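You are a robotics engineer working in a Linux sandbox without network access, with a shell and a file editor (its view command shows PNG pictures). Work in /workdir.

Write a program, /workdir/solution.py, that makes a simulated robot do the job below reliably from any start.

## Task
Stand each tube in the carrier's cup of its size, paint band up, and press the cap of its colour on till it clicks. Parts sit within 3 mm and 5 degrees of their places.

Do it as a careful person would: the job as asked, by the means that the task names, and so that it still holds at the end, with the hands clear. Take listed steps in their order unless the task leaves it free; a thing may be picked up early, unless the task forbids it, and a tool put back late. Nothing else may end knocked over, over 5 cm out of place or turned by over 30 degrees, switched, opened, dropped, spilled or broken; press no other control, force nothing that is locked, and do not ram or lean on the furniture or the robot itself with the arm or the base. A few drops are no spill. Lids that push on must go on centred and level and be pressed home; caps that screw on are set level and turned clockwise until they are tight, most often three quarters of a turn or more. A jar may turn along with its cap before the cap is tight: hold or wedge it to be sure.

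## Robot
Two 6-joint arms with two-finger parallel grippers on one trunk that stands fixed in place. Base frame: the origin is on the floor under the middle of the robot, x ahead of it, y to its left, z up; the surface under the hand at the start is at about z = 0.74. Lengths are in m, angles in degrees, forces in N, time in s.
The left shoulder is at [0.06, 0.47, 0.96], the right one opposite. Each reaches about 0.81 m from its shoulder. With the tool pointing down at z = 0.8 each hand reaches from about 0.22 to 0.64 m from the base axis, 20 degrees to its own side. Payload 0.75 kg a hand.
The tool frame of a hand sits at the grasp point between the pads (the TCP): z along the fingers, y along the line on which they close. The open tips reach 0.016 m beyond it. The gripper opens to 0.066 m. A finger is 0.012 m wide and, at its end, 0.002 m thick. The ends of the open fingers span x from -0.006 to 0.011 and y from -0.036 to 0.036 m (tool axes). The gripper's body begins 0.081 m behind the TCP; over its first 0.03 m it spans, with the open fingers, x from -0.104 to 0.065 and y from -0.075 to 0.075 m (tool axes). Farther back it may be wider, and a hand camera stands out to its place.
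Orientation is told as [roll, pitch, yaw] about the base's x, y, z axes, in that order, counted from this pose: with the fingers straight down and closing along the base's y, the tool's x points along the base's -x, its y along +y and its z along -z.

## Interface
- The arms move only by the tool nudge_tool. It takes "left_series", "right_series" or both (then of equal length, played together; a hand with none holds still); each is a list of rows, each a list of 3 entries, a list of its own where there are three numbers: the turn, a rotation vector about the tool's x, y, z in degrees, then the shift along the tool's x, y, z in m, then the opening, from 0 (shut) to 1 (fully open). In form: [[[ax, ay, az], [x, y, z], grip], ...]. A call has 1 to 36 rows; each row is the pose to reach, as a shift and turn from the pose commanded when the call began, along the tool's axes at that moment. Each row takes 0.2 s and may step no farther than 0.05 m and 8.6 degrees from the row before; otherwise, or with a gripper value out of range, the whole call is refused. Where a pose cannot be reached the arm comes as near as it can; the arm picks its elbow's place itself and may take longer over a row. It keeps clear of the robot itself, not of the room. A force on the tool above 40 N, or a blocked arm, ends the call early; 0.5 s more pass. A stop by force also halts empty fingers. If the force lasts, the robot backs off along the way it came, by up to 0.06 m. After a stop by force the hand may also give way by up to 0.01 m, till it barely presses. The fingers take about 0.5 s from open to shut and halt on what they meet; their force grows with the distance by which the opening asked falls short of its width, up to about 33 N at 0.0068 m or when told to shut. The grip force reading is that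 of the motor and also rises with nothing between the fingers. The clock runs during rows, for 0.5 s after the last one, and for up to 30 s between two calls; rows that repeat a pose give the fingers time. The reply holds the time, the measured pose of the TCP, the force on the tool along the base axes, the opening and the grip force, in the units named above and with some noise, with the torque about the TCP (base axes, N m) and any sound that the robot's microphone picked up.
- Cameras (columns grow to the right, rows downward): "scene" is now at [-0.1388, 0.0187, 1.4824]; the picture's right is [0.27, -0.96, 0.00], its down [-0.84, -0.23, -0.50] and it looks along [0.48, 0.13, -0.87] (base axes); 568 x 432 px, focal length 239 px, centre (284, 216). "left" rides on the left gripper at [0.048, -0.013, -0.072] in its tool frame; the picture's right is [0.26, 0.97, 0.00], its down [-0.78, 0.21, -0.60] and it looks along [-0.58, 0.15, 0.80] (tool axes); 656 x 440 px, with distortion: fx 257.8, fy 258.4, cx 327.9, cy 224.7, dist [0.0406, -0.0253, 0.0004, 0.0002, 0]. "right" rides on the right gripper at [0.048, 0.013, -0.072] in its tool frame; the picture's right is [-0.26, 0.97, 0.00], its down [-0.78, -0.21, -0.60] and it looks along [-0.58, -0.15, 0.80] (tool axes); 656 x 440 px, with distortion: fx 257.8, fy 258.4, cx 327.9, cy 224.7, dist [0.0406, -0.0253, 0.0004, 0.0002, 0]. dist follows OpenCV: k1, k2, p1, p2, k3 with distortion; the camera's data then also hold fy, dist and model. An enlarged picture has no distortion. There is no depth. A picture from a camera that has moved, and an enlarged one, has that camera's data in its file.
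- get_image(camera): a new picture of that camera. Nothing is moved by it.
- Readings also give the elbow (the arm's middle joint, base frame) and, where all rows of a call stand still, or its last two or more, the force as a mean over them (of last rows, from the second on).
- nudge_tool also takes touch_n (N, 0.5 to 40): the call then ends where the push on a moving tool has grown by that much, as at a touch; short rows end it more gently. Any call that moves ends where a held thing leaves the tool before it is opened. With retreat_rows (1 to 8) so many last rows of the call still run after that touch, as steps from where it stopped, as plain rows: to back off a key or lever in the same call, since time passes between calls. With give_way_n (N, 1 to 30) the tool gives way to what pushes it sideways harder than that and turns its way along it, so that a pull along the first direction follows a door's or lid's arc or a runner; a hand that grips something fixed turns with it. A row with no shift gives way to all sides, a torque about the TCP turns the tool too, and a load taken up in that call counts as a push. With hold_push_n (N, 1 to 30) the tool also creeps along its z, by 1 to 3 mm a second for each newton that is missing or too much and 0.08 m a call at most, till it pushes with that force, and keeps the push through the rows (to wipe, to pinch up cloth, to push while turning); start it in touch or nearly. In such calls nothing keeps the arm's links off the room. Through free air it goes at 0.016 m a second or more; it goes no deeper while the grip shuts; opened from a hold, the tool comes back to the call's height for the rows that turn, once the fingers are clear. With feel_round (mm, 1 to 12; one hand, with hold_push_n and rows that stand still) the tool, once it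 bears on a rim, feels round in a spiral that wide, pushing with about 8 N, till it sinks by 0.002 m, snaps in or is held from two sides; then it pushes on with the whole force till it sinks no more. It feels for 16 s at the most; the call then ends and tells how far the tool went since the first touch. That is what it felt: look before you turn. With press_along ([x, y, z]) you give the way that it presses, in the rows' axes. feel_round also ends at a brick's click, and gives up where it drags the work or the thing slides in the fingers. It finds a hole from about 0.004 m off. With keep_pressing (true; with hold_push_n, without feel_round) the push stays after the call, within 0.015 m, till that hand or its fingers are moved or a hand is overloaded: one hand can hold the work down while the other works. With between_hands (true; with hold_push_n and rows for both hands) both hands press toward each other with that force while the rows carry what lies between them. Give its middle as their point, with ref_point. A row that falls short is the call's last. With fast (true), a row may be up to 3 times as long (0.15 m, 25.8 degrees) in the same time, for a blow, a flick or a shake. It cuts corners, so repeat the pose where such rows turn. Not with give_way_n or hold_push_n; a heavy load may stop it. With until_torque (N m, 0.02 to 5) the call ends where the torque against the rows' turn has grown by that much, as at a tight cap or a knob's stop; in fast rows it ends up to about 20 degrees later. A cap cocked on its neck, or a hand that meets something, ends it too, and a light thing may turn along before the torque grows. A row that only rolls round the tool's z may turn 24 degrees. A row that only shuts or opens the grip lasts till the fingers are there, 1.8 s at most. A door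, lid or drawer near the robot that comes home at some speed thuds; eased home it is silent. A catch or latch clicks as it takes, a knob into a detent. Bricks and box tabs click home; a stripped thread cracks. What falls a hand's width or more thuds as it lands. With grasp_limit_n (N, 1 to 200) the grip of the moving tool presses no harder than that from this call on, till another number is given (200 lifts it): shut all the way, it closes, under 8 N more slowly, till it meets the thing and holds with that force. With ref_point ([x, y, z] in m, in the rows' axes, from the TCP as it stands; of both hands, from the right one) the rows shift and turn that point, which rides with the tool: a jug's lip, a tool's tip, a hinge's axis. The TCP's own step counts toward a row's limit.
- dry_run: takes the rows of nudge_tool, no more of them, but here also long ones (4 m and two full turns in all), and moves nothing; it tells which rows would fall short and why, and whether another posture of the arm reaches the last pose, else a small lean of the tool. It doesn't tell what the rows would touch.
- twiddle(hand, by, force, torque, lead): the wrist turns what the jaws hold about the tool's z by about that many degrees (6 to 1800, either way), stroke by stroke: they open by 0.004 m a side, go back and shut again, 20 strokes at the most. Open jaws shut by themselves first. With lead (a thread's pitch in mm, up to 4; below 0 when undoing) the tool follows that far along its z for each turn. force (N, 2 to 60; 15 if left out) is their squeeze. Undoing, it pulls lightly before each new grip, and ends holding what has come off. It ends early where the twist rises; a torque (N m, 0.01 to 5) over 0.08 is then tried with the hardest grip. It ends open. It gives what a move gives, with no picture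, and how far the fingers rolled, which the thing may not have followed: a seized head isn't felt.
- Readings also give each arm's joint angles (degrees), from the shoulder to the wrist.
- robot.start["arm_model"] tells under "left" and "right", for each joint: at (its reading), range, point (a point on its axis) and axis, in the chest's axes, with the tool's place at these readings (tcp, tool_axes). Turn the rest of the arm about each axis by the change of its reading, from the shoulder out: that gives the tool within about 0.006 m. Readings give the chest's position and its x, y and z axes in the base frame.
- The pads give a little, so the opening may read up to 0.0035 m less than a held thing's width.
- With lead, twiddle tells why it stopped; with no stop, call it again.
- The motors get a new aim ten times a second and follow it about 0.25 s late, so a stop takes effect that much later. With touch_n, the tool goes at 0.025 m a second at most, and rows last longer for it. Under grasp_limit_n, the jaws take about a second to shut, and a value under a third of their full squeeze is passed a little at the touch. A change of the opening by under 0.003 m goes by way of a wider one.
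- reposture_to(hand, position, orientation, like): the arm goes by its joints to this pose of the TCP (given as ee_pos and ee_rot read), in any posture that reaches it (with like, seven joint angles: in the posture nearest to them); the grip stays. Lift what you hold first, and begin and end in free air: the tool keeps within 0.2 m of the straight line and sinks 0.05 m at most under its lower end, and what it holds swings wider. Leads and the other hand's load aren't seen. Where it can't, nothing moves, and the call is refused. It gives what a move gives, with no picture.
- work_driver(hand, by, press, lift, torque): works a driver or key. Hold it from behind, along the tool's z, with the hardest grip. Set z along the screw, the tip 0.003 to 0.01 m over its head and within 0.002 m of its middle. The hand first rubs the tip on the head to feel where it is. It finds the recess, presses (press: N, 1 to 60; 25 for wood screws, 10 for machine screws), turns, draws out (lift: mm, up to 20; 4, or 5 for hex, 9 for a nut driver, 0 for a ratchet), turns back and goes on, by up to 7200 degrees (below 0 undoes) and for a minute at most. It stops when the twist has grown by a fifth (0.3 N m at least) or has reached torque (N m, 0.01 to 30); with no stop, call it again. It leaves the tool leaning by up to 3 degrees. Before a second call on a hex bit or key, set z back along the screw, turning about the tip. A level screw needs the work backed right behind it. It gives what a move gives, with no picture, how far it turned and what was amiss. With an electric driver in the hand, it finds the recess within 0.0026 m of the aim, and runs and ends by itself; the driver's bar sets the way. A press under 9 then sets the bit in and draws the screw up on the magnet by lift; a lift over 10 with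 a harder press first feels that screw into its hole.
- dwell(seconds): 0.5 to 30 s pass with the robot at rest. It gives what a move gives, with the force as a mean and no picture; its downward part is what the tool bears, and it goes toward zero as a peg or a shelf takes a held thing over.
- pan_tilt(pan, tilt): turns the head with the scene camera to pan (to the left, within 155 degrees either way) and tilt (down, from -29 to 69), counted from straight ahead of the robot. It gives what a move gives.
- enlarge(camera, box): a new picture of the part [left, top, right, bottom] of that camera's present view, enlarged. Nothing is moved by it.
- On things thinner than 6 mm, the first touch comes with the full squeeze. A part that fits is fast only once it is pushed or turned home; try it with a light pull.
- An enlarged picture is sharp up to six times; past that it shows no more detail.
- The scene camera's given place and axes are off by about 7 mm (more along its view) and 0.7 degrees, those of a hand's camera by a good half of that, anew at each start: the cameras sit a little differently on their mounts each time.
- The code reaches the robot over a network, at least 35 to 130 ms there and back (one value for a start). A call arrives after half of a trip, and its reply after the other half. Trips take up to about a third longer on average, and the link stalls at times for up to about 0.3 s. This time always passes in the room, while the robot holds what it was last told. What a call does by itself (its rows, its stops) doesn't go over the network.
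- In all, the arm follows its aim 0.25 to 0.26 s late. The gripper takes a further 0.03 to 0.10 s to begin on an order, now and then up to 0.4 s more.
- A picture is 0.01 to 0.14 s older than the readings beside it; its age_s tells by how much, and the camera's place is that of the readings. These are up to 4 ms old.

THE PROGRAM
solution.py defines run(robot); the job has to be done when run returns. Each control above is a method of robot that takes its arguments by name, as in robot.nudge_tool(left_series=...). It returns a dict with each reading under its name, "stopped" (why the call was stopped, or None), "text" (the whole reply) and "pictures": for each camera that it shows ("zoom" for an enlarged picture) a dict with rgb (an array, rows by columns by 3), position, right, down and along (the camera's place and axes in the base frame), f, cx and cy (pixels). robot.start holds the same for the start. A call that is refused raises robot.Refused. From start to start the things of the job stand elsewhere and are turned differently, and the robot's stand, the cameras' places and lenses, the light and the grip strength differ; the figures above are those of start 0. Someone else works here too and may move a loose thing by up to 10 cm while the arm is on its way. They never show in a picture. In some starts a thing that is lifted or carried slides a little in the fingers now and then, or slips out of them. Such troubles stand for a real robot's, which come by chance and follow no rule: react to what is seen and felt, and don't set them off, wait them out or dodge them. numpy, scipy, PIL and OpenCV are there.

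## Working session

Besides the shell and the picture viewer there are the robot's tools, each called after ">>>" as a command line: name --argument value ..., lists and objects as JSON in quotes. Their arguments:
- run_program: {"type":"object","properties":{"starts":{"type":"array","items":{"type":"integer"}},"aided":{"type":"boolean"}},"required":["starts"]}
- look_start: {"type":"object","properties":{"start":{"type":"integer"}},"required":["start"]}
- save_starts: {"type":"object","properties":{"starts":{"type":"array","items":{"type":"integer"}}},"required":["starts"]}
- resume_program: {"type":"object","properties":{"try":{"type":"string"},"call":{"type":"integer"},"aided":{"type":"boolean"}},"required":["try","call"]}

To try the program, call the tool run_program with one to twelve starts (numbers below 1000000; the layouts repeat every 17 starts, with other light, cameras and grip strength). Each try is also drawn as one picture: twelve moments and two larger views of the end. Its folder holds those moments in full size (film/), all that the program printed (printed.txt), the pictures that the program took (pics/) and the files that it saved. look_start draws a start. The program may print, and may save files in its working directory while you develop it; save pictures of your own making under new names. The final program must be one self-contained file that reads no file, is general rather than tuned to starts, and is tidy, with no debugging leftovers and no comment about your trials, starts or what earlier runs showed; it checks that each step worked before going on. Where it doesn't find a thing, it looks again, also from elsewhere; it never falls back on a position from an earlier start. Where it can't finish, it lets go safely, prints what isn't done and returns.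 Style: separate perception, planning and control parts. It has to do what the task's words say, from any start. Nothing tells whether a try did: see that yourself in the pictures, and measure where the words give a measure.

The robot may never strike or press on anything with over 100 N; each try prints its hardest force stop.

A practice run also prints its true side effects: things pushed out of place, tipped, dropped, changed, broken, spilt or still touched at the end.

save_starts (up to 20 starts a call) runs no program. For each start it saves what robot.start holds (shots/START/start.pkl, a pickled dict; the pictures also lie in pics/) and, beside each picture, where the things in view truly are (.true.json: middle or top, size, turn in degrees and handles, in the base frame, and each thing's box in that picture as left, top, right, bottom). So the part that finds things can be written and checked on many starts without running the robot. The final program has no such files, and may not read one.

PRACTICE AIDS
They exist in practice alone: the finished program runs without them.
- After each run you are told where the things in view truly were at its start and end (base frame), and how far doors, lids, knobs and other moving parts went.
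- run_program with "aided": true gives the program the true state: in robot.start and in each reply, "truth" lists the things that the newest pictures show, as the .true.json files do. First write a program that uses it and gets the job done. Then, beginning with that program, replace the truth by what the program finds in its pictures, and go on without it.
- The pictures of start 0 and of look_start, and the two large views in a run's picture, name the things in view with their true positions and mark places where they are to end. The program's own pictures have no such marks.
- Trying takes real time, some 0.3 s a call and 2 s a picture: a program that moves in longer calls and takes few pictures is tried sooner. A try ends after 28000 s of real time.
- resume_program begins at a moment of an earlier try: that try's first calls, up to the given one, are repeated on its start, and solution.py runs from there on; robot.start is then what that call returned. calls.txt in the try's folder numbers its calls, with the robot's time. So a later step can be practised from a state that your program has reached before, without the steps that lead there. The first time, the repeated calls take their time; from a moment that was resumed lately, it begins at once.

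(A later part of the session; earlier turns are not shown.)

```bash
cd /workdir/dev; cat src/f_control.py src/b_belief.py src/c_vision.py
```

```text
# --------------------------------------------------------------------------
# Control
# --------------------------------------------------------------------------

class Rig:
    """The link to the robot; it passes readings on to the arms and counts clicks."""

    def __init__(self, robot, belief):
        self.robot, self.at_rest, self.clicks = robot, True, 0
        self.arms = {side: Arm(self, belief, side) for side in SIDES}
        self.read(robot.start)

    def read(self, reply):
        for arm in self.arms.values():
            arm.read(reply)

    def call(self, name, **arguments):
        try:
            reply = getattr(self.robot, name)(**arguments)
        except self.robot.Refused as refusal:
            raise Setback("%s was refused: %s" % (name, refusal)) from refusal
        self.clicks += any(word in str(reply.get("heard")) for word in ("snap", "click"))
        return reply

    def move(self, name, **arguments):
        reply = self.call(name, **arguments)
        self.at_rest = False
        self.read(reply)
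        return reply

    def come_to_rest(self):
        if not self.at_rest:
            self.move("dwell", seconds=0.8)
            self.at_rest = True

    def picture(self, camera, box=None):
        if box is None:
            return self.call("get_image", camera=camera)["pictures"][camera]
        return self.call("enlarge", camera=camera, box=box)["pictures"]["zoom"]


class Arm:
    """Drives one arm.  A joint sags under gravity and sticks within a band
    of its aim, so the aim is set that far ahead; what is left over is learnt
    from step to step, for each way that the joint turns.
    """

    SAG = np.array([0, 0.166, 0.16, 0.48, 0.48, 0]) * DEG
    STICK = np.array([0.28, 0.10, 0.22, 0.12, 0.12, 0.2]) * DEG
    STICK_PER_TORQUE = np.array([0, 0.083, 0.035, 0, 0, 0]) * DEG
    NEGLIGIBLE = np.array([0.06, 0.08, 0.1, 0.2, 0.15, 0.3]) * DEG
    RUN_UP = np.array([0.8, 1.0, 1.2, 1.2, 1.2, 1.2]) * DEG
    LONGEST_STRIDE = 24 * DEG

    def __init__(self, rig, belief, side):
        self.rig, self.belief, self.side = rig, belief, side
        self.chain = belief.chains[side]
        self.q, self.aim, self.width = None, None, FULL_OPENING
        self.trims, self.opening, self.stopped = np.zeros((2, 6)), 1.0, False

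    def read(self, reply):
        """The joint angles, refined by the finer reading of the tool's pose."""
        q = np.delete(reply[self.side + "_joint angles"], 2) * DEG
        tool = self.chain.pose(q)
        weights = np.array([10, 10, 10, 1, 1, 1.0])
        rows = weights[:, None] * (adjoint(inverse(tool)) @ self.chain.jacobian(q))
        miss = weights * to_twist(inverse(tool) @ read_pose(reply, self.side))
        self.q = q + np.linalg.solve(rows.T @ rows + np.eye(6), rows.T @ miss)
        self.width = reply[self.side + "_gripper_width"]
        self.belief.take_reading(self.side, self.q, self.width)

    def send(self, aim):
        """Aim the joints; close to the other hand, only the tool can be aimed."""
        aim = np.clip(aim, self.chain.low + 0.2 * DEG, self.chain.high - 0.2 * DEG)
        tool = self.chain.pose(aim)
        angles = Rotation.from_matrix(tool[:3, :3] @ FINGERS_DOWN).as_euler("xyz", degrees=True)
        try:
            reply = self.rig.move("reposture_to", hand=self.side, position=tool[:3, 3].tolist(),
                                  orientation=angles.tolist(),
                                  like=np.insert(aim / DEG, 2, 0.0).tolist())
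        except Setback:
            start = self.resting_aim() if self.aim is None else self.aim
            count = min(int(np.max(np.abs(aim - start)) / (1.5 * DEG)) + 2, 36)
            back = inverse(self.chain.pose(start))
            reply = self.nudge([to_twist(back @ self.chain.pose(q))
                                for q in np.linspace(start, aim, count + 1)[1:]])
        self.aim = aim
        self.check(reply)

    def nudge(self, twists, **options):
        series = [[(twist[3:] / DEG).tolist(), twist[:3].tolist(), self.opening] for twist in twists]
        return self.rig.move("nudge_tool", **{self.side + "_series": series}, **options)

    def check(self, reply):
        self.stopped = bool(reply["stopped"])
        if self.stopped:
            self.aim = None
            raise Setback("the %s arm was stopped: %s" % (self.side, reply["stopped"]))

    def play(self, q):
        """The middle and the half width of the band in which the joints stick."""
        torques = self.belief.torques(self.side, q)
        return -self.SAG * torques, self.STICK + self.STICK_PER_TORQUE * np.abs(torques)

    def step(self, posture, settle=False):
        """One move toward a true posture; joints that are there are left in their band."""
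        goal = posture - self.belief.joint_error(self.side, posture)
        change = goal - self.q
        way = (change > 0).astype(int), np.arange(6)
        sag, band = self.play(goal)
        urge = np.minimum(np.abs(change) / self.NEGLIGIBLE, 1)
        self.send(goal + sag + urge * band * np.sign(change)
                  + urge * self.trims[way] + (1 - urge) * self.trims.mean(axis=0))
        if settle:
            self.rig.come_to_rest()
        if length(change) > 15 * DEG:
            self.trims *= 0.5
        else:
            telling = settle | (np.abs(change) > self.RUN_UP / 2)
            self.trims[way] += 0.6 * telling * (goal - self.q)
            self.trims = np.clip(self.trims, -0.8 * DEG, 0.8 * DEG)

    def run_up(self, start, posture):
        """Come to a posture with all joints well under way, so that they stick alike each time."""
        change = posture - start
        self.step(posture - np.copysign(np.maximum(np.abs(change), self.RUN_UP), change))
        self.step(posture, settle=True)

    def go_on(self, change):
        """Go on the way of the run-up, with the aim just as far ahead."""
        self.send(self.aim + change)

    def travel(self, path):
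        start = self.belief.true_joints(self.side)
        for goal in path:
            count = int(np.max(np.abs(goal - start)) / self.LONGEST_STRIDE) + 1
            for posture in np.linspace(start, goal, count + 1)[1:]:
                self.step(posture)
            start = goal

    def resting_aim(self):
        return self.q + self.play(self.q)[0]

    def relax(self):
        """Stop pushing: aim at where the arm is."""
        self.send(self.resting_aim())

    def set_fingers(self, width):
        self.opening = float(np.clip(width / FULL_OPENING, 0, 1))
        self.check(self.nudge(np.zeros((3, 6))))

    def press_down(self, force):
        down = -UP @ self.belief.pose(self.side)[:3, :3]
        self.nudge(np.zeros((8, 6)), hold_push_n=force, press_along=down.tolist())
        self.aim = None


# --------------------------------------------------------------------------
# Perception: the estimate
# --------------------------------------------------------------------------

def spreads(x, y, z, about_x, about_y, about_z):
    """A covariance of a pose from its spreads in millimetres and degrees."""
    return np.diag(np.r_[np.array([x, y, z]) / 1000,
                         np.array([about_x, about_y, about_z]) * DEG] ** 2)


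def in_frame(covariance, axes):
    """A covariance along the parent's axes, told along a child's axes."""
    change = adjoint(pose_of(axes=axes.T))
    return change @ covariance @ change.T


Sighting = namedtuple("Sighting", "pose weights residual seen share surprise")


class Belief:
    """A Kalman filter over the parts, the cameras' mounts and the arms.

    Parts and cameras hang in a tree, on the table (None), on a hand or on
    another part.  A joint differs from its reading by a fixed offset, by a
    flex under gravity and by a slack that changes as the arm moves.
    """

    OFFSET = np.array([0.8, 0.6, 0.6, 2.3, 1.6, 2.6]) * DEG
    FLEX = np.array([0.0, 0.1, 0.15, 0.5, 0.5, 0.0]) * DEG
    SLACK = np.array([0.06, 0.08, 0.08, 0.2, 0.2, 0.2]) * DEG
    SLACK_TRAVEL = 40 * DEG
    FIT_ERROR = spreads(0.1, 0.1, 0.1, 0.1, 0.1, 0.1)
    SCALE_ERROR = 0.004

    def __init__(self, chains, parts):
        self.chains = chains
        self.joints = {side: np.zeros(6) for side in SIDES}
        self.openings = {side: FULL_OPENING for side in SIDES}
        self.errors = {side: np.zeros((3, 6)) for side in SIDES}
        self.parent, self.local, self.block, self.mounts = {}, {}, {}, {}
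        self.parts, self.fixtures = parts, []
        cameras = [("camera", name) for name in SIDES + ("scene",)]
        size = 0
        for node in list(SIDES) + cameras + parts:
            self.block[node] = slice(size, size + (18 if node in SIDES else 6))
            size = self.block[node].stop
        self.covariance = np.zeros((size, size))
        for side in SIDES:
            self.restart(side, np.diag(np.r_[self.OFFSET, self.FLEX, self.SLACK] ** 2))
            self.put(("camera", side), side, np.eye(4), spreads(3.5, 3.5, 8, 0.4, 0.4, 0.4))
        self.put(("camera", "scene"), None, np.eye(4), spreads(6, 6, 14, 0.7, 0.7, 0.7))
        self.first_covariance = self.covariance.copy()

    def restart(self, node, covariance):
        block = self.block[node]
        self.covariance[block, :] = self.covariance[:, block] = 0
        self.covariance[block, block] = covariance

    def put(self, node, parent, local, covariance):
        self.parent[node], self.local[node] = parent, local
        self.restart(node, covariance)

    def hang(self, part, parent, pose, covariance):
        """Hang a part on a parent; the covariance is along the parent's axes."""
        local = inverse(self.pose(parent)) @ pose
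        self.put(part, parent, local, in_frame(covariance, local[:3, :3]))

    def doubt(self, part, covariance):
        """Widen a part's covariance, along its parent's axes."""
        block = self.block[part]
        self.covariance[block, block] += in_frame(covariance, self.local[part][:3, :3])

    def loosen(self):
        """After a surprise, trust a little less what has been learnt of arms and cameras."""
        self.covariance += 0.05 * self.first_covariance

    def forget(self, part):
        self.parent.pop(part, None)

    def knows(self, part):
        return part in self.parent and (
            self.parent[part] not in self.parts or self.knows(self.parent[part]))

    def held_by(self, side):
        return next((part for part in self.parts if self.parent.get(part) == side), None)

    def take_reading(self, side, q, opening):
        keep = np.exp(-length(q - self.joints[side]) / self.SLACK_TRAVEL)
        slack = slice(self.block[side].stop - 6, self.block[side].stop)
        self.errors[side][2] *= keep
        self.covariance[slack, :] *= keep
        self.covariance[:, slack] *= keep
        self.covariance[slack, slack] += np.diag((1 - keep ** 2) * self.SLACK ** 2)
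        self.joints[side], self.openings[side] = q, opening

    def take_mount(self, camera, told):
        """Follow the place that a camera's latest picture tells for it."""
        node = ("camera", camera)
        if camera in SIDES:
            told = inverse(self.chains[camera].pose(self.joints[camera])) @ told
        before = self.mounts.get(camera, np.eye(4))
        self.local[node] = told @ inverse(before) @ self.local[node]
        self.mounts[camera] = told

    def torques(self, side, q):
        held = self.held_by(side)
        return self.chains[side].torques(q, held.mass if held else 0)

    def joint_error(self, side, q):
        offset, flex, slack = self.errors[side]
        return offset + flex * self.torques(side, q) + slack

    def true_joints(self, side):
        return self.joints[side] + self.joint_error(side, self.joints[side])

    def pose(self, node):
        if node is None:
            return np.eye(4)
        if node in SIDES:
            return self.chains[node].pose(self.true_joints(node))
        return self.pose(self.parent[node]) @ self.local[node]

    def jacobian(self, node):
        """How the state moves a node, as a twist about the base's origin."""
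        if node is None or node in SIDES:
            jacobian = np.zeros((6, len(self.covariance)))
            if node:
                joints = self.chains[node].jacobian(self.true_joints(node))
                flex = joints * self.torques(node, self.joints[node])
                jacobian[:, self.block[node]] = np.hstack([joints, flex, joints])
            return jacobian
        jacobian = self.jacobian(self.parent[node])
        jacobian[:, self.block[node]] = adjoint(self.pose(node))
        return jacobian

    def relative(self, part, viewer):
        """A part's pose in a viewer's frame, and its Jacobian in its own."""
        pose = self.pose(part)
        jacobian = adjoint(inverse(pose)) @ (self.jacobian(part) - self.jacobian(viewer))
        return inverse(self.pose(viewer)) @ pose, jacobian

    def expect(self, part, viewer):
        pose, jacobian = self.relative(part, viewer)
        return pose, jacobian @ self.covariance @ jacobian.T

    def fuse(self, part, viewer, sighting):
        weights, total = sighting.weights, np.zeros(len(self.covariance))
        depth = weights[:, :3] @ inverse(sighting.pose)[:3, 3] * self.SCALE_ERROR
        noise = np.eye(6) + weights @ self.FIT_ERROR @ weights.T + np.outer(depth, depth)
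        for _ in range(3):
            pose, jacobian = self.relative(part, viewer)
            rows = weights @ jacobian
            miss = sighting.residual - weights @ to_twist(inverse(sighting.pose) @ pose)
            spread = rows @ self.covariance
            gain = np.linalg.solve(spread @ rows.T + noise, spread).T
            step = gain @ (miss + rows @ total) - total
            total += step
            for side in SIDES:
                self.errors[side] += step[self.block[side]].reshape(3, 6)
            for node in self.parent:
                self.local[node] = self.local[node] @ from_twist(step[self.block[node]])
        covariance = self.covariance - gain @ spread
        self.covariance = (covariance + covariance.T) / 2

    def layout(self):
        """The pose of every part whose place is known."""
        return {part: self.pose(part) for part in self.parts if self.knows(part)}

    def arm_balls(self, side):
        return np.vstack(self.chains[side].balls(self.true_joints(side), self.openings[side]))


def solids(layout, extra=()):
    rows = [row for part, pose in layout.items() for row in part.cylinders(pose)]
    return Cylinders(rows + list(extra))


# --------------------------------------------------------------------------
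# Perception: fitting outlines to a picture
# --------------------------------------------------------------------------

def log_colour(rgb):
    return np.log(np.maximum(rgb, 0) + 20)


def tint_rise(change, tints):
    """How strongly a change of log colour looks like entering each tint."""
    steel = ~np.any(tints, axis=-1)
    return np.where(steel, length(change), np.sum(change * tints, axis=-1))


class View:
    """A picture with its lens; points are given in the camera's frame."""

    def __init__(self, camera, picture):
        self.node = ("camera", camera)
        self.rgb = np.asarray(picture["rgb"], np.float32)
        self.size = np.array(self.rgb.shape[1::-1])
        self.focal = np.array([picture["f"], picture.get("fy", picture["f"])])
        self.centre = np.array([picture["cx"], picture["cy"]]) - 0.5
        self.lens = picture.get("dist", np.zeros(5))
        self.smooth = cv2.GaussianBlur(self.rgb, (0, 0), 0.6)
        self.slope_maps = {}

    def project(self, points):
        x, y = (points[..., i] / np.maximum(points[..., 2], 1e-3) for i in (0, 1))
        k1, k2, p1, p2, k3 = self.lens
        r2 = np.minimum(x * x + y * y, 2.6)
        gain = 1 + r2 * (k1 + r2 * (k2 + r2 * k3))
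        bent = np.stack([x * gain + 2 * p1 * x * y + p2 * (r2 + 2 * x * x),
                         y * gain + p1 * (r2 + 2 * y * y) + 2 * p2 * x * y], axis=-1)
        return bent * self.focal + self.centre

    def shows(self, points, border=3):
        pixels = self.project(points)
        inside = np.all((pixels > border) & (pixels < self.size - 1 - border), axis=-1)
        return inside & (points[..., 2] > 0.01)

    def sample(self, pixels):
        return cv2.remap(self.smooth, pixels.astype(np.float32), None, cv2.INTER_CUBIC,
                         borderMode=cv2.BORDER_REPLICATE)

    def slopes(self, pixels, blur):
        """The step of log colour along the rows and the columns."""
        if blur not in self.slope_maps:
            soft = cv2.GaussianBlur(log_colour(self.rgb), (0, 0), blur)
            maps = 2.5 * blur * np.stack(np.gradient(soft, axis=(1, 0)), axis=2)
            maps[[0, -1]] = maps[:, [0, -1]] = 0
            self.slope_maps[blur] = maps
        index = np.clip(np.rint(pixels).astype(int), 0, self.size - 1)
        return self.slope_maps[blur][index[..., 1], index[..., 0]]


class Trace:
    """The part of an outline that a view shows, in pixels."""

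    def __init__(self, view, part, pose, hidden):
        whole = part.outline(inverse(pose)[:3, 3])
        outline = whole[view.shows(carry(pose, whole[:, :3]))]
        outline = outline[~hidden(pose, outline)]
        points, tangents, outwards, self.tints = np.split(outline, 4, axis=1)
        self.pixels = view.project(carry(pose, points))
        self.count, self.seen = len(points), len(points) / len(whole)
        gradient = np.stack([(view.project(carry(pose, points + step)) - self.pixels) / 1e-5
                             for step in 1e-5 * np.eye(3)], axis=-1)
        along = unit(np.einsum("nij,nj->ni", gradient, tangents))
        normals = along[:, ::-1] * (1, -1)
        ways = np.einsum("ni,nij,nj->n", normals, gradient, outwards)
        self.normals = normals * np.sign(ways)[:, None]
        self.motion = np.concatenate([gradient, np.cross(points[:, None], gradient)], axis=-1)
        self.scale = view.focal[0] / length(carry(pose, points))


class OutlineFit:
    """Finds a part near where it is expected in a view."""

    LEAST_POINTS = 15
    DOUBTLESS_SHARE = 0.8
    TRIALS = 1200

    def __init__(self, view, part, hidden):
        self.view, self.part, self.hidden = view, part, hidden

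    def trace(self, pose):
        return Trace(self.view, self.part, pose, self.hidden)

    def fit(self, pose, covariance):
        """The best match as a sighting, or None if too little is in view."""
        values, vectors = np.linalg.eigh(covariance)
        root = vectors * np.sqrt(np.maximum(values, 0))
        trace = self.trace(pose)
        if trace.count < self.LEAST_POINTS:
            return None
        best = self.refine(pose, root, self.search(trace, root))
        if best is None or best.share < self.DOUBTLESS_SHARE:
            sightings = filter(None, [best, self.refine(pose, root, np.zeros(6))])
            best = max(sightings, key=lambda sighting: sighting.share, default=None)
        return best

    def refine(self, pose, root, steps):
        """Draw the outline onto the edges, from so many spreads off the pose."""
        for reach in (4.0, 2.5, 1.5):
            fitted = pose @ from_twist(root @ steps)
            trace = self.trace(fitted)
            if trace.count < self.LEAST_POINTS:
                return None
            reach *= max(1.0, np.median(trace.scale) / 4000)
            rows, offsets, near = self.match(trace, root, steps, reach)
            steps = steps + np.linalg.solve(root.T @ rows.T @ rows @ root + np.eye(6),
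                                            root.T @ rows.T @ offsets - steps)
        basis, weights = np.linalg.qr(rows)
        return Sighting(fitted, weights, basis.T @ offsets, trace.seen, np.mean(near), length(steps))

    def search(self, trace, root):
        """Try many poses from the covariance, on ever sharper edge maps."""
        some = np.unique(np.linspace(0, trace.count - 1, 90).astype(int))
        modes = trace.motion[some] @ root
        _, sizes, axes = np.linalg.svd(modes.reshape(-1, 6), full_matrices=False)
        sizes = sizes / np.sqrt(len(some)) + 1e-9
        random = np.random.default_rng(0)
        best, stride = np.zeros((1, 6)), 1.4 * sizes[0]
        while stride > 1.2:
            jumps = random.normal(size=(self.TRIALS, 6)) * np.minimum(1.4, stride / sizes)
            trials = np.vstack([best, np.resize(best, jumps.shape) + jumps @ axes])
            pixels = trace.pixels[some] + np.einsum("nij,kj->kni", modes, trials)
            blur = 2 ** int(np.clip(np.log2(stride / 3), 0, 3))
            slopes = self.view.slopes(pixels, blur)
            change = -np.einsum("knic,ni->knc", slopes, trace.normals[some])
            scores = np.mean(np.tanh(tint_rise(change, trace.tints[some]) / 0.4), axis=1)
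            scores -= 0.004 * np.sum(trials ** 2, axis=1)
            best, stride = trials[np.argsort(-scores)[:20]], stride / 2.2
        return best[0]

    def find_edges(self, trace, reach):
        """For each point, how far out along its normal the likeliest edge lies.

        Against a background of the part's own tint, any change counts.
        """
        places = np.arange(-np.ceil(reach) - 2.5, np.ceil(reach) + 2.6, 0.5)
        across = trace.pixels[:, None] + places[:, None] * trace.normals[:, None]
        along = (trace.normals[:, ::-1] * (1, -1))[:, None]
        profile = np.mean([self.view.sample(across + k * along) for k in (-1, 0, 1)], axis=0)
        steep = length(profile[:, 5:-3] - profile[:, 3:-5])
        logs, tints = log_colour(profile), trace.tints[:, None]
        inside, outside = logs[:, 1:-9], logs[:, 9:-1]
        alike = (np.sum(outside * tints, axis=-1) > 0.6) & (np.sum(inside * tints, axis=-1) > 0.2)
        rise = tint_rise(inside - outside, tints * ~alike[..., None])
        before, here, after = steep[:, :-2], steep[:, 1:-1], steep[:, 2:]
        places = places[5:-5] + 0.25 * (before - after) / np.minimum(before - 2 * here + after, -1e-6)
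        worth = np.tanh(rise / 0.4) * np.exp(-0.5 * (places / reach) ** 2)
        worth *= (here >= before) & (here > after) & (rise > 0.12) & (here > 3)
        index = np.arange(trace.count), np.argmax(worth, axis=1)
        return np.where(worth[index] > 0, places[index], 0), worth[index] > 0

    def match(self, trace, root, steps, reach):
        """Weighted equations for the twist that takes the trace onto the edges.

        Stray edges count less, and an even swelling of the outline, which blur
        can cause, is partly put down to the picture.
        """
        offsets, found = self.find_edges(trace, reach)
        rows = np.einsum("ni,nij->nj", trace.normals, trace.motion)
        noise = np.hypot(0.45, 0.00015 * trace.scale)
        design = np.c_[rows @ root, np.full(trace.count, 0.3)]
        misses = offsets
        for _ in range(4):
            weights = found / noise / (1 + (misses / np.maximum(noise, reach / 3)) ** 2)
            weighted = design * weights[:, None]
            change = np.linalg.solve(weighted.T @ weighted + np.eye(7),
                                     weighted.T @ (offsets * weights) - np.r_[steps, 0])
            misses = offsets - design @ change
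        weights = weights * 0.6
        swell = 0.3 * weights
        damping = (1 - 1 / np.sqrt(1 + swell @ swell)) / max(swell @ swell, 1e-9)
        equations = np.c_[rows, offsets] * weights[:, None]
        equations -= damping * np.outer(swell, swell @ equations)
        return equations[:, :6], equations[:, 6], found & (np.abs(misses) < 1.7 * noise)
```

```bash
cd /workdir/dev; cat src/a_base.py; cat build.py; cat dbg.py
```

```text
"""Stand four banded tubes in the carrier's cups and press their caps on.

Perception keeps one estimate of the parts, the cameras and the arms' own
errors, and corrects it by fitting the parts' outlines to the pictures.
Planning picks hands, grips, postures and paths on that estimate.  Control
moves the soft arms in small, corrected steps.  The job ties them together,
checks every step and starts afresh from a new look when one fails.

Lengths are in metres and angles in radians; poses are 4 x 4 matrices.
"""
import functools
import itertools
from collections import Counter, namedtuple

import cv2
import numpy as np
from scipy.spatial.transform import Rotation

SIDES = ("left", "right")
OTHER = {"left": "right", "right": "left"}
TABLE = 0.74
FULL_OPENING = 0.066
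DEG = np.pi / 180
UP = np.array([0.0, 0.0, 1.0])
FINGERS_DOWN = np.diag([-1.0, 1.0, -1.0])


class Setback(Exception):
    """A step did not work out; the job looks again and plans anew."""


# --------------------------------------------------------------------------
# Geometry
# --------------------------------------------------------------------------

def length(vectors):
    return np.sqrt(np.sum(np.square(vectors), axis=-1))


def unit(vectors):
    return vectors / np.maximum(length(vectors), 1e-12)[..., None]


def rotation(*vector):
    return cv2.Rodrigues(np.array(vector, float))[0]


def pose_of(position=(0, 0, 0), axes=None):
    pose = np.eye(4)
    pose[:3, 3] = position
    if axes is not None:
        pose[:3, :3] = axes
    return pose


def inverse(pose):
    return pose_of(-pose[:3, 3] @ pose[:3, :3], pose[:3, :3].T)


def carry(pose, points):
    return np.asarray(points) @ pose[:3, :3].T + pose[:3, 3]


def shifted(pose, shift):
    return pose_of(pose[:3, 3] + shift, pose[:3, :3])


def spun(pose, angle):
    """The pose turned about its own z."""
    return pose @ pose_of(axes=rotation(0, 0, angle))


def from_twist(twist):
    return pose_of(twist[:3], rotation(*twist[3:]))


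def to_twist(pose):
    turn = Rotation.from_matrix(pose[:3, :3]).as_rotvec()
    return np.r_[pose[:3, 3], turn]


def adjoint(pose):
    """Takes a twist from the pose's frame to its parent's."""
    matrix = np.zeros((6, 6))
    matrix[:3, :3] = matrix[3:, 3:] = pose[:3, :3]
    matrix[:3, 3:] = np.cross(pose[:3, 3], pose[:3, :3].T).T
    return matrix


def righted(pose, axis=UP):
    """The pose turned the shortest way until its z lies along the axis."""
    normal = np.cross(pose[:3, 2], axis)
    angle = np.arctan2(length(normal), pose[:3, 2] @ axis)
    about = unit(normal) if length(normal) > 1e-9 else pose[:3, 0]
    return pose_of(pose[:3, 3], rotation(*about * angle) @ pose[:3, :3])


def turned_like(pose, like):
    """The pose turned about its z to match another as nearly as it can."""
    return righted(pose_of(pose[:3, 3], like[:3, :3]), pose[:3, 2])


def lean_of(pose):
    return np.arccos(np.clip(pose[2, 2], -1, 1))


def overturned(pose):
    return pose @ np.diag([-1.0, 1.0, -1.0, 1.0])


def lying(position, heading):
    """A pose whose z lies level along the heading and whose x points down."""
    return pose_of(position, rotation(0, 0, heading) @ rotation(0, np.pi / 2, 0))


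def tool_axes(heading, lean):
    """The fingers lean from straight down toward the heading."""
    return rotation(0, 0, heading) @ rotation(0, -lean, 0) @ FINGERS_DOWN


def rod(start, end, start_radius, end_radius):
    """A chain of balls, as rows of x, y, z and radius."""
    start, end = np.r_[start, start_radius], np.r_[end, end_radius]
    count = length((end - start)[:3]) / ((start_radius + end_radius) / 2)
    return np.linspace(start, end, int(count) + 2)


def carry_balls(pose, balls):
    return np.c_[carry(pose, balls[:, :3]), balls[:, 3]]


def ball_gap(balls, others):
    apart = length(balls[:, None, :3] - others[None, :, :3])
    return np.min(apart - balls[:, 3:] - others[:, 3])


def balls_hide(balls, eye, points, beyond=False):
    """Which sight lines run into a ball (also behind the point, if asked)."""
    centres = balls[:, :3] - eye
    outside = length(centres) > balls[:, 3] + 0.01
    centres, radii = centres[outside], balls[outside, 3]
    along = unit(points - eye) @ centres.T
    limit = np.inf if beyond else length(points - eye)[:, None]
    miss = np.sum(centres ** 2, axis=1) - along ** 2
    return np.any((miss < radii ** 2) & (along > 0) & (along < limit), axis=1)


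class Cylinders:
    """Solid cylinders, given as rows of centre, axis, half length, radius."""

    def __init__(self, rows):
        rows = np.reshape(rows, (-1, 8))
        self.centres, self.axes = rows[:, :3], rows[:, 3:6]
        self.halves, self.radii = rows[:, 6], rows[:, 7]

    def gap(self, balls):
        offsets = balls[:, None, :3] - self.centres
        along = np.sum(offsets * self.axes, axis=-1)
        across = np.sqrt(np.abs(np.sum(offsets ** 2, axis=-1) - along ** 2))
        outside = np.hypot(np.maximum(np.abs(along) - self.halves, 0),
                           np.maximum(across - self.radii, 0))
        return np.min(outside - balls[:, 3:], initial=1.0)

    def hide(self, eye, points, grow, beyond=False):
        """Which sight lines run into a cylinder grown by so much."""
        rays, start = points - eye, eye - self.centres
        ray_z = rays @ self.axes.T + 1e-12
        start_z = np.sum(start * self.axes, axis=1)
        a = np.sum(rays ** 2, axis=1)[:, None] - ray_z ** 2 + 1e-12
        b = rays @ start.T - ray_z * start_z
        c = np.sum(start ** 2, axis=1) - start_z ** 2 - (self.radii + grow) ** 2
        root = np.sqrt(np.maximum(b * b - a * c, 0))
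        ends = [(sign * (self.halves + grow) - start_z) / ray_z for sign in (1, -1)]
        enter = np.maximum(np.maximum((-b - root) / a, np.minimum(*ends)), 0)
        leave = np.minimum((-b + root) / a, np.maximum(*ends))
        return np.any(enter < (leave if beyond else np.minimum(leave, 1)), axis=1)


# --------------------------------------------------------------------------
# Models of the parts and of the arms
# --------------------------------------------------------------------------

# How the logarithm of red, green and blue rises on entering a surface.  Bare
# steel mirrors its surroundings, so that any change counts as its edge.
TINTS = {
    "yellow": (0.5, 0.5, -1.0),
    "red": (1.0, -0.75, -0.25),
    "blue": (-0.75, -0.25, 1.0),
    "green": (-1.0, 1.0, 0.0),
    "black": (-0.33, -0.33, -0.33),
    "grey": (-1.0, 0.0, 1.0),
    "steel": (0.0, 0.0, 0.0),
}
TUBE_RADII = {"yellow": 0.010, "red": 0.0125, "blue": 0.015, "green": 0.0175}
EDGE_STEP = 0.002


def edge_rows(points, tangents, outwards, tint):
    """An outline is rows of a point, its tangent, the way out and the tint."""
    return np.hstack(np.broadcast_arrays(points, tangents, outwards, TINTS[tint]))


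def straight_edge(start, end, outward, tint, step=EDGE_STEP):
    start, end = np.array(start), np.array(end)
    count = max(int(length(end - start) / step), 1)
    points = start + np.outer((np.arange(count) + 0.5) / count, end - start)
    return edge_rows(points, unit(end - start), outward, tint)


def round_edge(height, radius, middle, half_angle, tint, outward=None):
    count = max(int(2 * half_angle * radius / EDGE_STEP), 3)
    angles = middle + np.linspace(-half_angle, half_angle, count + 2)[1:-1]
    radial = np.c_[np.cos(angles), np.sin(angles), np.zeros(count)]
    return edge_rows(radius * radial + height * UP, np.cross(UP, radial),
                     radial if outward is None else outward, tint)


def facing(eye, radius):
    """Middle and half angle of the side of a cylinder that the eye sees."""
    ratio = min(radius / max(length(eye[:2]), 1e-9), 0.99)
    return np.arctan2(eye[1], eye[0]), np.arccos(ratio)


def flanks(eye, radius, low, high, tint):
    middle, half_angle = facing(eye, radius)
    edges = []
    for angle in (middle - half_angle, middle + half_angle):
        radial = np.array([np.cos(angle), np.sin(angle), 0])
        edges.append(straight_edge(radius * radial + low * UP,
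                                   radius * radial + high * UP, radial, tint))
    return edges


def end_edge(eye, radius, height, way, tint):
    """The outline at the end of a cylinder that faces up (way 1) or down."""
    middle, half_angle = facing(eye, radius)
    if (eye[2] - height) * way > 0:
        return round_edge(height, radius, middle + np.pi, np.pi - half_angle, tint)
    return round_edge(height, radius, middle, half_angle, tint, way * UP)


def silhouette(eye, radius, low, high, tint):
    return flanks(eye, radius, low, high, tint) + [
        end_edge(eye, radius, low, -1, tint), end_edge(eye, radius, high, 1, tint)]


class RoundPart:
    """A tube or a cap; its frame is at its middle, with z toward its top.

    It belongs on its mate, at the pose of its seat there, and goes into or
    over the mate's mouth by its depth.
    """

    def home(self, layout):
        return layout[self.mate] @ self.seat

    def cylinders(self, pose):
        return [np.r_[pose[:3, 3], pose[:3, 2], self.half, self.radius]]

    def balls(self):
        end = max(self.half - self.radius / 2, 0) * UP
        return rod(-end, end, 1.1 * self.radius, 1.1 * self.radius)


class Tube(RoundPart):
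    half = 0.065
    band = (0.0195, 0.037)
    depth = 0.037
    wall = 0.0021

    def __init__(self, colour, carrier):
        self.name, self.colour, self.mate = colour + " tube", colour, carrier
        self.radius = TUBE_RADII[colour]
        self.mass = 12 * self.radius
        self.seat = pose_of((carrier.cups[colour], 0, carrier.floor + self.half))
        self.height_in_rack = 0.012 + np.sqrt(2) * self.radius

    def outline(self, eye):
        low, high = self.band
        middle, half_angle = facing(eye, self.radius)
        edges = flanks(eye, self.radius, -self.half, low, "steel")
        edges += flanks(eye, self.radius, low, high, self.colour)
        edges += flanks(eye, self.radius, high, self.half, "steel")
        for way, height in ((-1, low), (1, high)):
            edges.append(round_edge(height, self.radius, middle, half_angle,
                                    self.colour, way * UP))
            edges.append(end_edge(eye, self.radius, way * self.half, way, "steel"))
            if way * eye[2] - self.half > 0.3 * length(eye[:2]):
                edges.append(round_edge(way * self.half, self.radius - self.wall, 0, np.pi, "black"))
        return np.vstack(edges)


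class Cap(RoundPart):
    half = 0.0103
    depth = 0.0175
    bevel = 0.0005
    mass = 0.01

    def __init__(self, tube):
        self.name, self.colour, self.mate = tube.colour + " cap", tube.colour, tube
        self.radius = tube.radius + 0.003
        self.seat = pose_of((tube.half - self.depth + self.half) * UP)

    def outline(self, eye):
        end = self.half - self.bevel
        return np.vstack(silhouette(eye, self.radius, -end, end, self.colour))


class Carrier:
    """Its frame lies on the table under the row of cups, x along the row."""

    name = "carrier"
    cups = {"yellow": -0.1055, "red": -0.040, "blue": 0.0303, "green": 0.1057}
    wall, floor, rim = 0.0063, 0.008, 0.045
    corners = np.array([[-0.1445, -0.0468, 0.0075], [0.1445, -0.0468, 0.0075],
                        [0.1445, 0.0351, 0.0075], [-0.1445, 0.0351, 0.0075]])

    def cylinders(self, pose):
        half = (self.rim - self.floor) / 2
        return [np.r_[carry(pose, (x, 0, self.floor + half)), pose[:3, 2], half,
                      TUBE_RADII[colour] + self.wall] for colour, x in self.cups.items()]

    def outline(self, eye):
        edges = []
        for colour, x in self.cups.items():
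            cup = np.vstack(silhouette(eye - (x, 0, 0), TUBE_RADII[colour] + self.wall,
                                       self.floor, self.rim, "black"))
            cup[:, 0] += x
            edges.append(cup)
        for start, end in zip(self.corners, np.roll(self.corners, -1, axis=0)):
            outward = np.cross(unit(end - start), UP)
            drop = start[2] * UP * (outward @ (eye - start) > 0)
            edges.append(straight_edge(start - drop, end - drop, outward, "grey", 0.006))
        return np.vstack(edges)


PAD_X = 0.0025
FINGER = np.vstack(
    [rod((PAD_X + spread * 0.002, 0.002, 0.013), (0.005 + spread * 0.019, 0.012, -0.05),
         0.003, 0.011) for spread in (-1, 0, 1)]
    + [rod((x, 0.012, -0.06), (x, 0.012, -0.07), 0.013, 0.013) for x in (-0.008, 0.014)])
PALM = np.vstack([
    rod((0, -0.062, -0.093), (0, 0.062, -0.093), 0.022, 0.022),
    rod((0, 0, -0.115), (0, 0, -0.2), 0.03, 0.036),
    rod((-0.03, 0, -0.116), (-0.06, 0, -0.116), 0.018, 0.018),
    rod((-0.07, 0, -0.113), (-0.088, 0, -0.106), 0.026, 0.026)])


class Chain:
    """Kinematics and shape of one arm, from the robot's own model of it."""

    def __init__(self, side, start):
        model = start["arm_model"][side]
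        points = np.array(model["point"])
        self.sign = 1 if side == "left" else -1
        self.shoulder = points[1] + start["chest position"]
        upper = points[3] - points[1]
        self.upper, self.fore = length(upper), length(points[5] - points[3])
        self.hand = length(model["tcp"] - points[5])
        self.crank = np.arccos(upper[2] / self.upper) - model["at"][1] * DEG
        self.low, self.high = np.delete(model["range"], 2, axis=0).T * DEG
        tool = read_pose(start, side)
        self.camera = inverse(tool) @ picture_pose(start["pictures"][side])
        housing = self.camera[:3, 3] - 0.013 * self.camera[:3, 2]
        stalk = rod(housing, housing * (0.5, 1, 1), 0.013, 0.008)
        self.body = np.vstack([PALM, stalk])

    def links(self, q):
        """The tool's pose, and each joint's axis and a point on it."""
        base = rotation(0, 0, -self.sign * q[0])
        rise = q[1] + self.crank
        elbow = self.shoulder + self.upper * base @ (np.sin(rise), 0, np.cos(rise))
        fore = base @ rotation(0, q[1] + q[2], 0)
        wrist = elbow + self.fore * fore[:, 2]
        hand = fore @ rotation(0, 0, -self.sign * q[3]) @ rotation(0, q[4], 0)
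        tool = pose_of(wrist + self.hand * hand[:, 2],
                       hand @ rotation(0, 0, -self.sign * q[5]))
        axes = np.array([-self.sign * UP, base[:, 1], base[:, 1], -self.sign * fore[:, 2],
                         hand[:, 1], -self.sign * hand[:, 2]])
        return tool, axes, np.array([self.shoulder] * 2 + [elbow] + [wrist] * 3)

    def pose(self, q):
        return self.links(q)[0]

    def jacobian(self, q):
        """Twists about the base's origin, one column for each joint."""
        _, axes, points = self.links(q)
        return np.hstack([np.cross(points, axes), axes]).T

    def torques(self, q, load):
        """The pull of gravity on each joint, in N m."""
        tool, axes, points = self.links(q)
        shoulder, elbow, wrist, tip = points[1], points[2], points[3], tool[:3, 3]
        weights = ((2, 0.8, (shoulder + 2 * elbow) / 3), (3, 0.75, (elbow + wrist) / 2),
                   (6, 0.75, (wrist + tip) / 2), (6, load, tip))
        torques = np.zeros(6)
        for joints, mass, centre in weights:
            levers = np.sum(np.cross(UP, centre - points) * axes, axis=1)
            torques[:joints] += 9.81 * mass * levers[:joints]
        return torques

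    def postures(self, pose):
        """The joint angles that give the pose, whatever the joints' ranges."""
        wrist = pose[:3, 3] - self.hand * pose[:3, 2] - self.shoulder
        reach = length(wrist)
        if not 0.1 < reach < self.upper + self.fore:
            return []
        upper, fore = self.upper, self.fore
        swing = np.arctan2(wrist[1], wrist[0])
        lift = (np.arccos(wrist[2] / reach) - self.crank
                - np.arccos((upper ** 2 + reach ** 2 - fore ** 2) / (2 * upper * reach)))
        bend = self.crank + np.arccos((reach ** 2 - upper ** 2 - fore ** 2) / (2 * upper * fore))
        rest = (rotation(0, 0, swing) @ rotation(0, lift + bend, 0)).T @ pose[:3, :3]
        return [np.array([-self.sign * swing, lift, bend,
                          -self.sign * np.arctan2(way * rest[1, 2], way * rest[0, 2]),
                          way * np.arccos(np.clip(rest[2, 2], -1, 1)),
                          -self.sign * np.arctan2(way * rest[2, 1], -way * rest[2, 0])])
                for way in (1, -1)]

    def margin(self, q):
        return min(np.min(q - self.low), np.min(self.high - q))

    def balls(self, q, opening):
        """The fingers, and the rest of the hand and the arm, as balls."""
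        tool, _, points = self.links(q)
        shoulder, elbow, wrist = points[1:4]
        finger = FINGER + (0, opening / 2, 0, 0)
        fingers = carry_balls(tool, np.vstack([finger, finger * (1, -1, 1, 1)]))
        forearm = unit(elbow - wrist)
        return fingers, np.vstack([
            carry_balls(tool, self.body),
            rod(wrist + 0.03 * forearm, wrist + 0.09 * forearm, 0.042, 0.05),
            rod(wrist + 0.13 * forearm, elbow, 0.033, 0.04),
            rod(elbow, shoulder, 0.05, 0.06)])


def read_pose(reply, side):
    turn = Rotation.from_euler("xyz", reply[side + "_ee_rot"], degrees=True)
    return pose_of(reply[side + "_ee_pos"], turn.as_matrix() @ FINGERS_DOWN)


def picture_pose(picture):
    axes = np.array([picture["right"], picture["down"], picture["along"]]).T
    return pose_of(picture["position"], Rotation.from_matrix(axes).as_matrix())


import sys,glob,py_compile
src=''.join(open(f).read() for f in sorted(glob.glob('/workdir/dev/src/*.py')))
open('/workdir/dev/core.py','w').write(src)
if 'clean' not in sys.argv:
    d=open('/workdir/dev/dbg.py').read().replace('EXTRA',open('/workdir/dev/dbg2.py').read())
    src+="\nQUIET=('travel','park','home','steer','posture_with','sink','posture_for','bring','allow_slide','observe','holds','check_hold','shift','over_mouth','offset','mouth','done','seated','next_part','look_at_load','approach','outlooks')\n"+d
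    for f in sys.argv[1:]: src+=open(f).read()
open('/workdir/solution.py','w').write(src)
py_compile.compile('/workdir/solution.py',doraise=True)


# ======================= practice-only instrumentation =======================
import pickle, time, traceback, copy, os
np.set_printoptions(precision=2, suppress=True, linewidth=200)
OUT = None
DBG = dict(n=0, real=0, truth={}, looks=[], calls=[], job=None, pics=0)
def say(*a): print(*a, file=OUT, flush=True)
def truth_pose(part):
    t = DBG['truth'].get(part.name)
    if t is None: return None
    c = np.array(t['centre'], float)
    if isinstance(part, Carrier):
        R = rotation(0, 0, t['yaw'] * DEG)
        return pose_of(np.r_[c[:2], TABLE] + R @ (0, 0.006, 0), R)
    return pose_of(c)
def note_truth(reply):
    for t in reply.get('truth', []) or []:
        n = t['name']
        if n == 'tube carrier': n = 'carrier'
        elif n.endswith('banded tube'): n = n.split()[0] + ' tube'
        elif n == 'end cap':
            n = {26: 'yellow', 31: 'red', 36: 'blue', 41: 'green'}.get(int(round(t['size'][0] * 1000)), '?') + ' cap'
        else: continue
        old = DBG['truth'].get(n)
        job = DBG['job']
        if old and job and length(np.array(old['centre']) - t['centre']) > 0.012:
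            part = [p for p in job.parts if p.name == n]
            if part and job.belief.parent.get(part[0]) not in SIDES: say('   ## MOVED', DBG['n'], n, old['centre'], '->', t['centre'], t['yaw'], t['tilt'])
        DBG['truth'][n] = t
def err(belief, part):
    T = truth_pose(part)
    if T is None or not belief.knows(part): return ''
    return 'err %s tilt %s/%.1f' % ((belief.pose(part)[:3, 3] - T[:3, 3]) * 1000, DBG['truth'][part.name]['tilt'], lean_of(belief.pose(part)) / DEG)
def wrap(cls, name, before=None, after=None):
    f = getattr(cls, name)
    def g(self, *a, **k):
        if before: before(self, *a, **k)
        r = f(self, *a, **k)
        if after: after(self, r, *a, **k)
        return r
    setattr(cls, name, g)
def _call(self, r, name, **k):
    DBG['n'] += 1; DBG['real'] += 1
    note_truth(r)
    DBG['force'] = {s: r[s + '_contact_force'] for s in SIDES if s + '_contact_force' in r} or DBG.get('force')
    DBG['calls'].append(dict(n=DBG['n'], name=name, kw=k, r={a: b for a, b in r.items() if a not in ('pictures', 'text')}))
    if r.get('stopped'): say('   ## STOP', DBG['n'], name, r['stopped'])
    if r.get('heard'): say('   ## heard', DBG['n'], r['heard'])
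wrap(Rig, 'call', after=_call)
def _admit(self, view, camera, picture):
    view.n = DBG['n']; view.meta = {a: b for a, b in picture.items() if a != 'rgb'}
wrap(Eyes, 'admit', after=_admit)
def _sight_before(self, view, part, leeway=None):
    DBG['snap'] = pickle.dumps(self.belief.__dict__) if False else None
def overlay(eyes, view, part, s):
    if not hasattr(view, 'canvas'): view.canvas = np.ascontiguousarray(view.rgb[:, :, ::-1].astype(np.uint8))
    fit = OutlineFit(view, part, eyes.hider(view, part)); tr = fit.trace(s.pose)
    if not tr.count: return
    off, found = fit.find_edges(tr, 1.5 * max(1.0, np.median(tr.scale) / 4000))
    for p, o, f, sc in zip(tr.pixels, off, found, tr.scale):
        cv2.circle(view.canvas, tuple(int(v) for v in p * 16), 14, (0, 255, 0) if f and abs(o) < 1.7 * np.hypot(.45, .00015 * sc) else (255, 0, 255), -1, cv2.LINE_AA, 4)
    os.makedirs('ov', exist_ok=True); cv2.imwrite('ov/%03d_%s.jpg' % (view.n, view.node[1]), view.canvas, [1, 92])
    return tr.count
def _sight(self, s, view, part, leeway=None):
    DBG['last'] = (view, part, s, leeway is not None)
    if DBG.get('infind') and s is not None and not self.convincing(s):
        say('      poor', view.n, view.node[1], part.name, 'seen %.2f share %.2f surprise %.1f' % (s.seen, s.share, s.surprise))
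wrap(Eyes, 'sight', after=_sight)
def _find_before(self, view, part):
    DBG['infind'] = True
    b = self.belief
    DBG['looks'].append(dict(n=view.n, camera=view.node[1], meta=view.meta, part=part.name, joints=copy.deepcopy(b.joints), openings=dict(b.openings),
        errors=copy.deepcopy(b.errors), expect=b.expect(part, view.node), cam=b.pose(view.node), layout={p.name: T for p, T in b.layout().items()},
        parents={p.name: getattr(b.parent[p], 'name', b.parent[p]) for p in b.layout()}, truth=copy.deepcopy(DBG['truth'])))
    DBG['prev'] = b.expect(part, view.node)[0]
def _find(self, r, view, part):
    DBG['infind'] = False
    _, _, s, wide = DBG['last']; DBG['looks'][-1].update(result=r, sighting=None if s is None else tuple(s))
    if s is None: return
    cnt = overlay(self, view, part, s)
    d = (self.belief.pose(view.node)[:3, :3] @ (s.pose[:3, 3] - DBG['prev'][:3, 3])) * 1000
    say('    ', view.n, view.node[1], part.name, r + (' WIDE' if wide else ''), 'n', cnt, 'share %.2f sur %.1f' % (s.share, s.surprise), 'innov', d, err(self.belief, part))
wrap(Eyes, 'find', _find_before, _find)
def _search(self, r, part):
    say('   search', part.name, r, self.belief.pose(part)[:3, 3] * 1000 if r else '', err(self.belief, part))
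    if r: self.confirm(part)
wrap(Survey, 'search', after=_search)
def _init(self, r, robot):
    DBG.update(n=0, real=0, truth={}, looks=[], calls=[], setbacks=0)
    DBG['job'] = self; DBG['start'] = robot.start; note_truth(robot.start)
wrap(Job, '__init__', after=_init)
def arm_report(b):
    for s in SIDES:
        sd = np.sqrt(np.diag(b.covariance))
        say('  ', s, 'off', b.errors[s][0] / DEG, 'sd', sd[b.block[s]][:6] / DEG, 'flex', b.errors[s][1] / DEG)
        if s in b.mounts:
            say('      mount', to_twist(inverse(b.mounts[s]) @ b.local['camera', s]) * np.r_[[1000] * 3, [1 / DEG] * 3], 'sd', sd[b.block['camera', s]] * np.r_[[1000] * 3, [1 / DEG] * 3])
def short(x):
    return getattr(x, 'name', None) or (x if isinstance(x, (str, int, float, Exception)) else '')
for _cls in (Job, Skills):
  for _name in [n for n, f in vars(_cls).items() if callable(f) and not isinstance(f, staticmethod) and not n.startswith('_') and n not in QUIET]:
    def _b(self, *a, _name=_name, **k):
        say('%d [%.0fs cpu %.0f] %s' % (DBG['n'], time.time() - DBG['t0'], time.process_time(), _name), *[short(x) for x in a])
    wrap(_cls, _name, before=_b)
def _observed(self, r, side, parts, helpers=(), focus=None):
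    if len(parts) == 2 and self.belief.parent.get(parts[1]) == side:
        part = parts[1]; b = self.belief
        end = carry(b.pose(part), -part.half * UP) - self.mouth(part)
        sd = np.sqrt(np.diag(b.expect(part, parts[0])[1]))[:3] * 1000
        say('   => offset', end * 1000, 'sd', sd, 'lean %.1f' % (lean_of(b.pose(part)) / DEG), 'local', b.local[part][:3, 3] * 1000, 'slant %.1f' % (np.arccos(-b.local[part][2, 2]) / DEG), 'F', DBG['force'][side], 'w %.1f' % (self.arms[side].width * 1000))
wrap(Eyes, 'observe', after=lambda self, r, *a, **k: _observed(DBG['job'].skills, r, *a, **k))
def _brought(self, r, side, tool):
    now = self.belief.pose(side)
    say('      step', DBG['n'], 'miss', (now[:3, 3] - tool[:3, 3]) * 1000, 'turn', tool[:3, :3] @ to_twist(inverse(tool) @ now)[3:] / DEG, 'F', DBG['force'][side])
wrap(Skills, 'bring', after=_brought)
def _ran(self, r, start, posture):
    b = self.belief; now = b.pose(self.side); tool = self.chain.pose(posture)
    say('      runup', DBG['n'], 'miss', (now[:3, 3] - tool[:3, 3]) * 1000, 'dq', (posture - start) / DEG, 'q', posture / DEG)
wrap(Arm, 'run_up', after=_ran)
def _sunk(self, r, side, part, gap):
    end = carry(self.belief.pose(part), -part.half * UP) - self.mouth(part)
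    say('      sunk', DBG['n'], part.name, 'to %.1f' % (gap * 1000), end * 1000, 'F', DBG['force'][side])
wrap(Skills, 'sink', after=_sunk)
wrap(Job, 'calibrate', after=lambda self, r, side: arm_report(self.belief))
def node_name(n): return getattr(n, 'name', n)
def dump_state(job, *a):
    b = job.belief; os.makedirs('st', exist_ok=True)
    S = dict(start={k: (v if k != 'pictures' else {c: {a: b for a, b in p.items() if a != 'rgb'} for c, p in v.items()}) for k, v in DBG['start'].items()},
        belief={k: getattr(b, k) for k in ('joints', 'openings', 'errors', 'mounts', 'fixtures', 'covariance')},
        parent={node_name(k): node_name(v) for k, v in b.parent.items()}, local={node_name(k): v for k, v in b.local.items()},
        arms={s: {k: getattr(a, k) for k in ('q', 'aim', 'width', 'trims', 'opening')} for s, a in job.rig.arms.items()},
        order=[c.colour for c in job.order], truth=DBG['truth'], n=DBG['n'], real=DBG['real'], clicked=[p.name for p in job.skills.clicked])
    DBG['dumped'] = True
    pickle.dump(S, open('st/%04d.pkl' % DBG['real'], 'wb'))
wrap(Job, 'advance', before=dump_state); wrap(Job, 'take_stock', before=dump_state)
def _note(self, r, part, setback):
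    DBG['setbacks'] = DBG.get('setbacks', 0) + 1
    if DBG['setbacks'] > DBG.get('limit', 7): raise SystemExit('too many setbacks (practice limit)')
wrap(Job, 'note', after=_note)
EXTRA
_run = run
def run(robot):
    global OUT
    DBG['t0'] = time.time(); OUT = open('out.txt', 'w')
    try:
        _run(robot)
    except BaseException:
        say(traceback.format_exc()); raise
    finally:
        say('end', DBG['n'], 'calls', round(time.time() - DBG['t0']), 's')
        if DBG['job']: arm_report(DBG['job'].belief)
        pickle.dump(dict(looks=DBG['looks'], calls=DBG['calls']), open('log.pkl', 'wb'))
```

```bash
cd /workdir; ls runs | tail -15; grep -n "Setback\|note\|## " runs/027_start45/out.txt | head -40; cat runs/027_start45/printed.txt | head -20
```

```text
025_start40
026_start35
026_start39
026_start40
026_start41
027_start42
027_start43
027_start44
027_start45
027_start46
027_start47
027_start48
027_start49
027_start53
027_start54
71:108 [127s cpu 16] note_rack
193:   ## heard 266 snap
317:   ## heard 436 snap
450:   ## heard 608 snap
467:636 [753s cpu 40] note green tube the green tube isn't seen where it was
486:653 [772s cpu 41] note green tube the green tube isn't seen where it was
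505:672 [794s cpu 43] note green tube the green tube isn't seen where it was
524:691 [819s cpu 44] note green tube the green tube isn't seen where it was
543:710 [843s cpu 45] note green tube the green tube isn't seen where it was
562:730 [868s cpu 47] note green tube the green tube isn't seen where it was
581:751 [894s cpu 48] note green tube the green tube isn't seen where it was
600:771 [917s cpu 49] note green tube the green tube isn't seen where it was
628:    raise Setback("the %s isn't seen where it was" % part.name)
629:<run_path>.Setback: the green tube isn't seen where it was
643:    self.note(part, setback)
648:  File "solution.py", line 2311, in _note
Setback: the green tube isn't seen where it was
Setback: the green tube isn't seen where it was
Setback: the green tube isn't seen where it was
Setback: the green tube isn't seen where it was
Setback: the green tube isn't seen where it was
Setback: the green tube isn't seen where it was
Setback: the green tube isn't seen where it was
Setback: the green tube isn't seen where it was
too many setbacks (practice limit)
```

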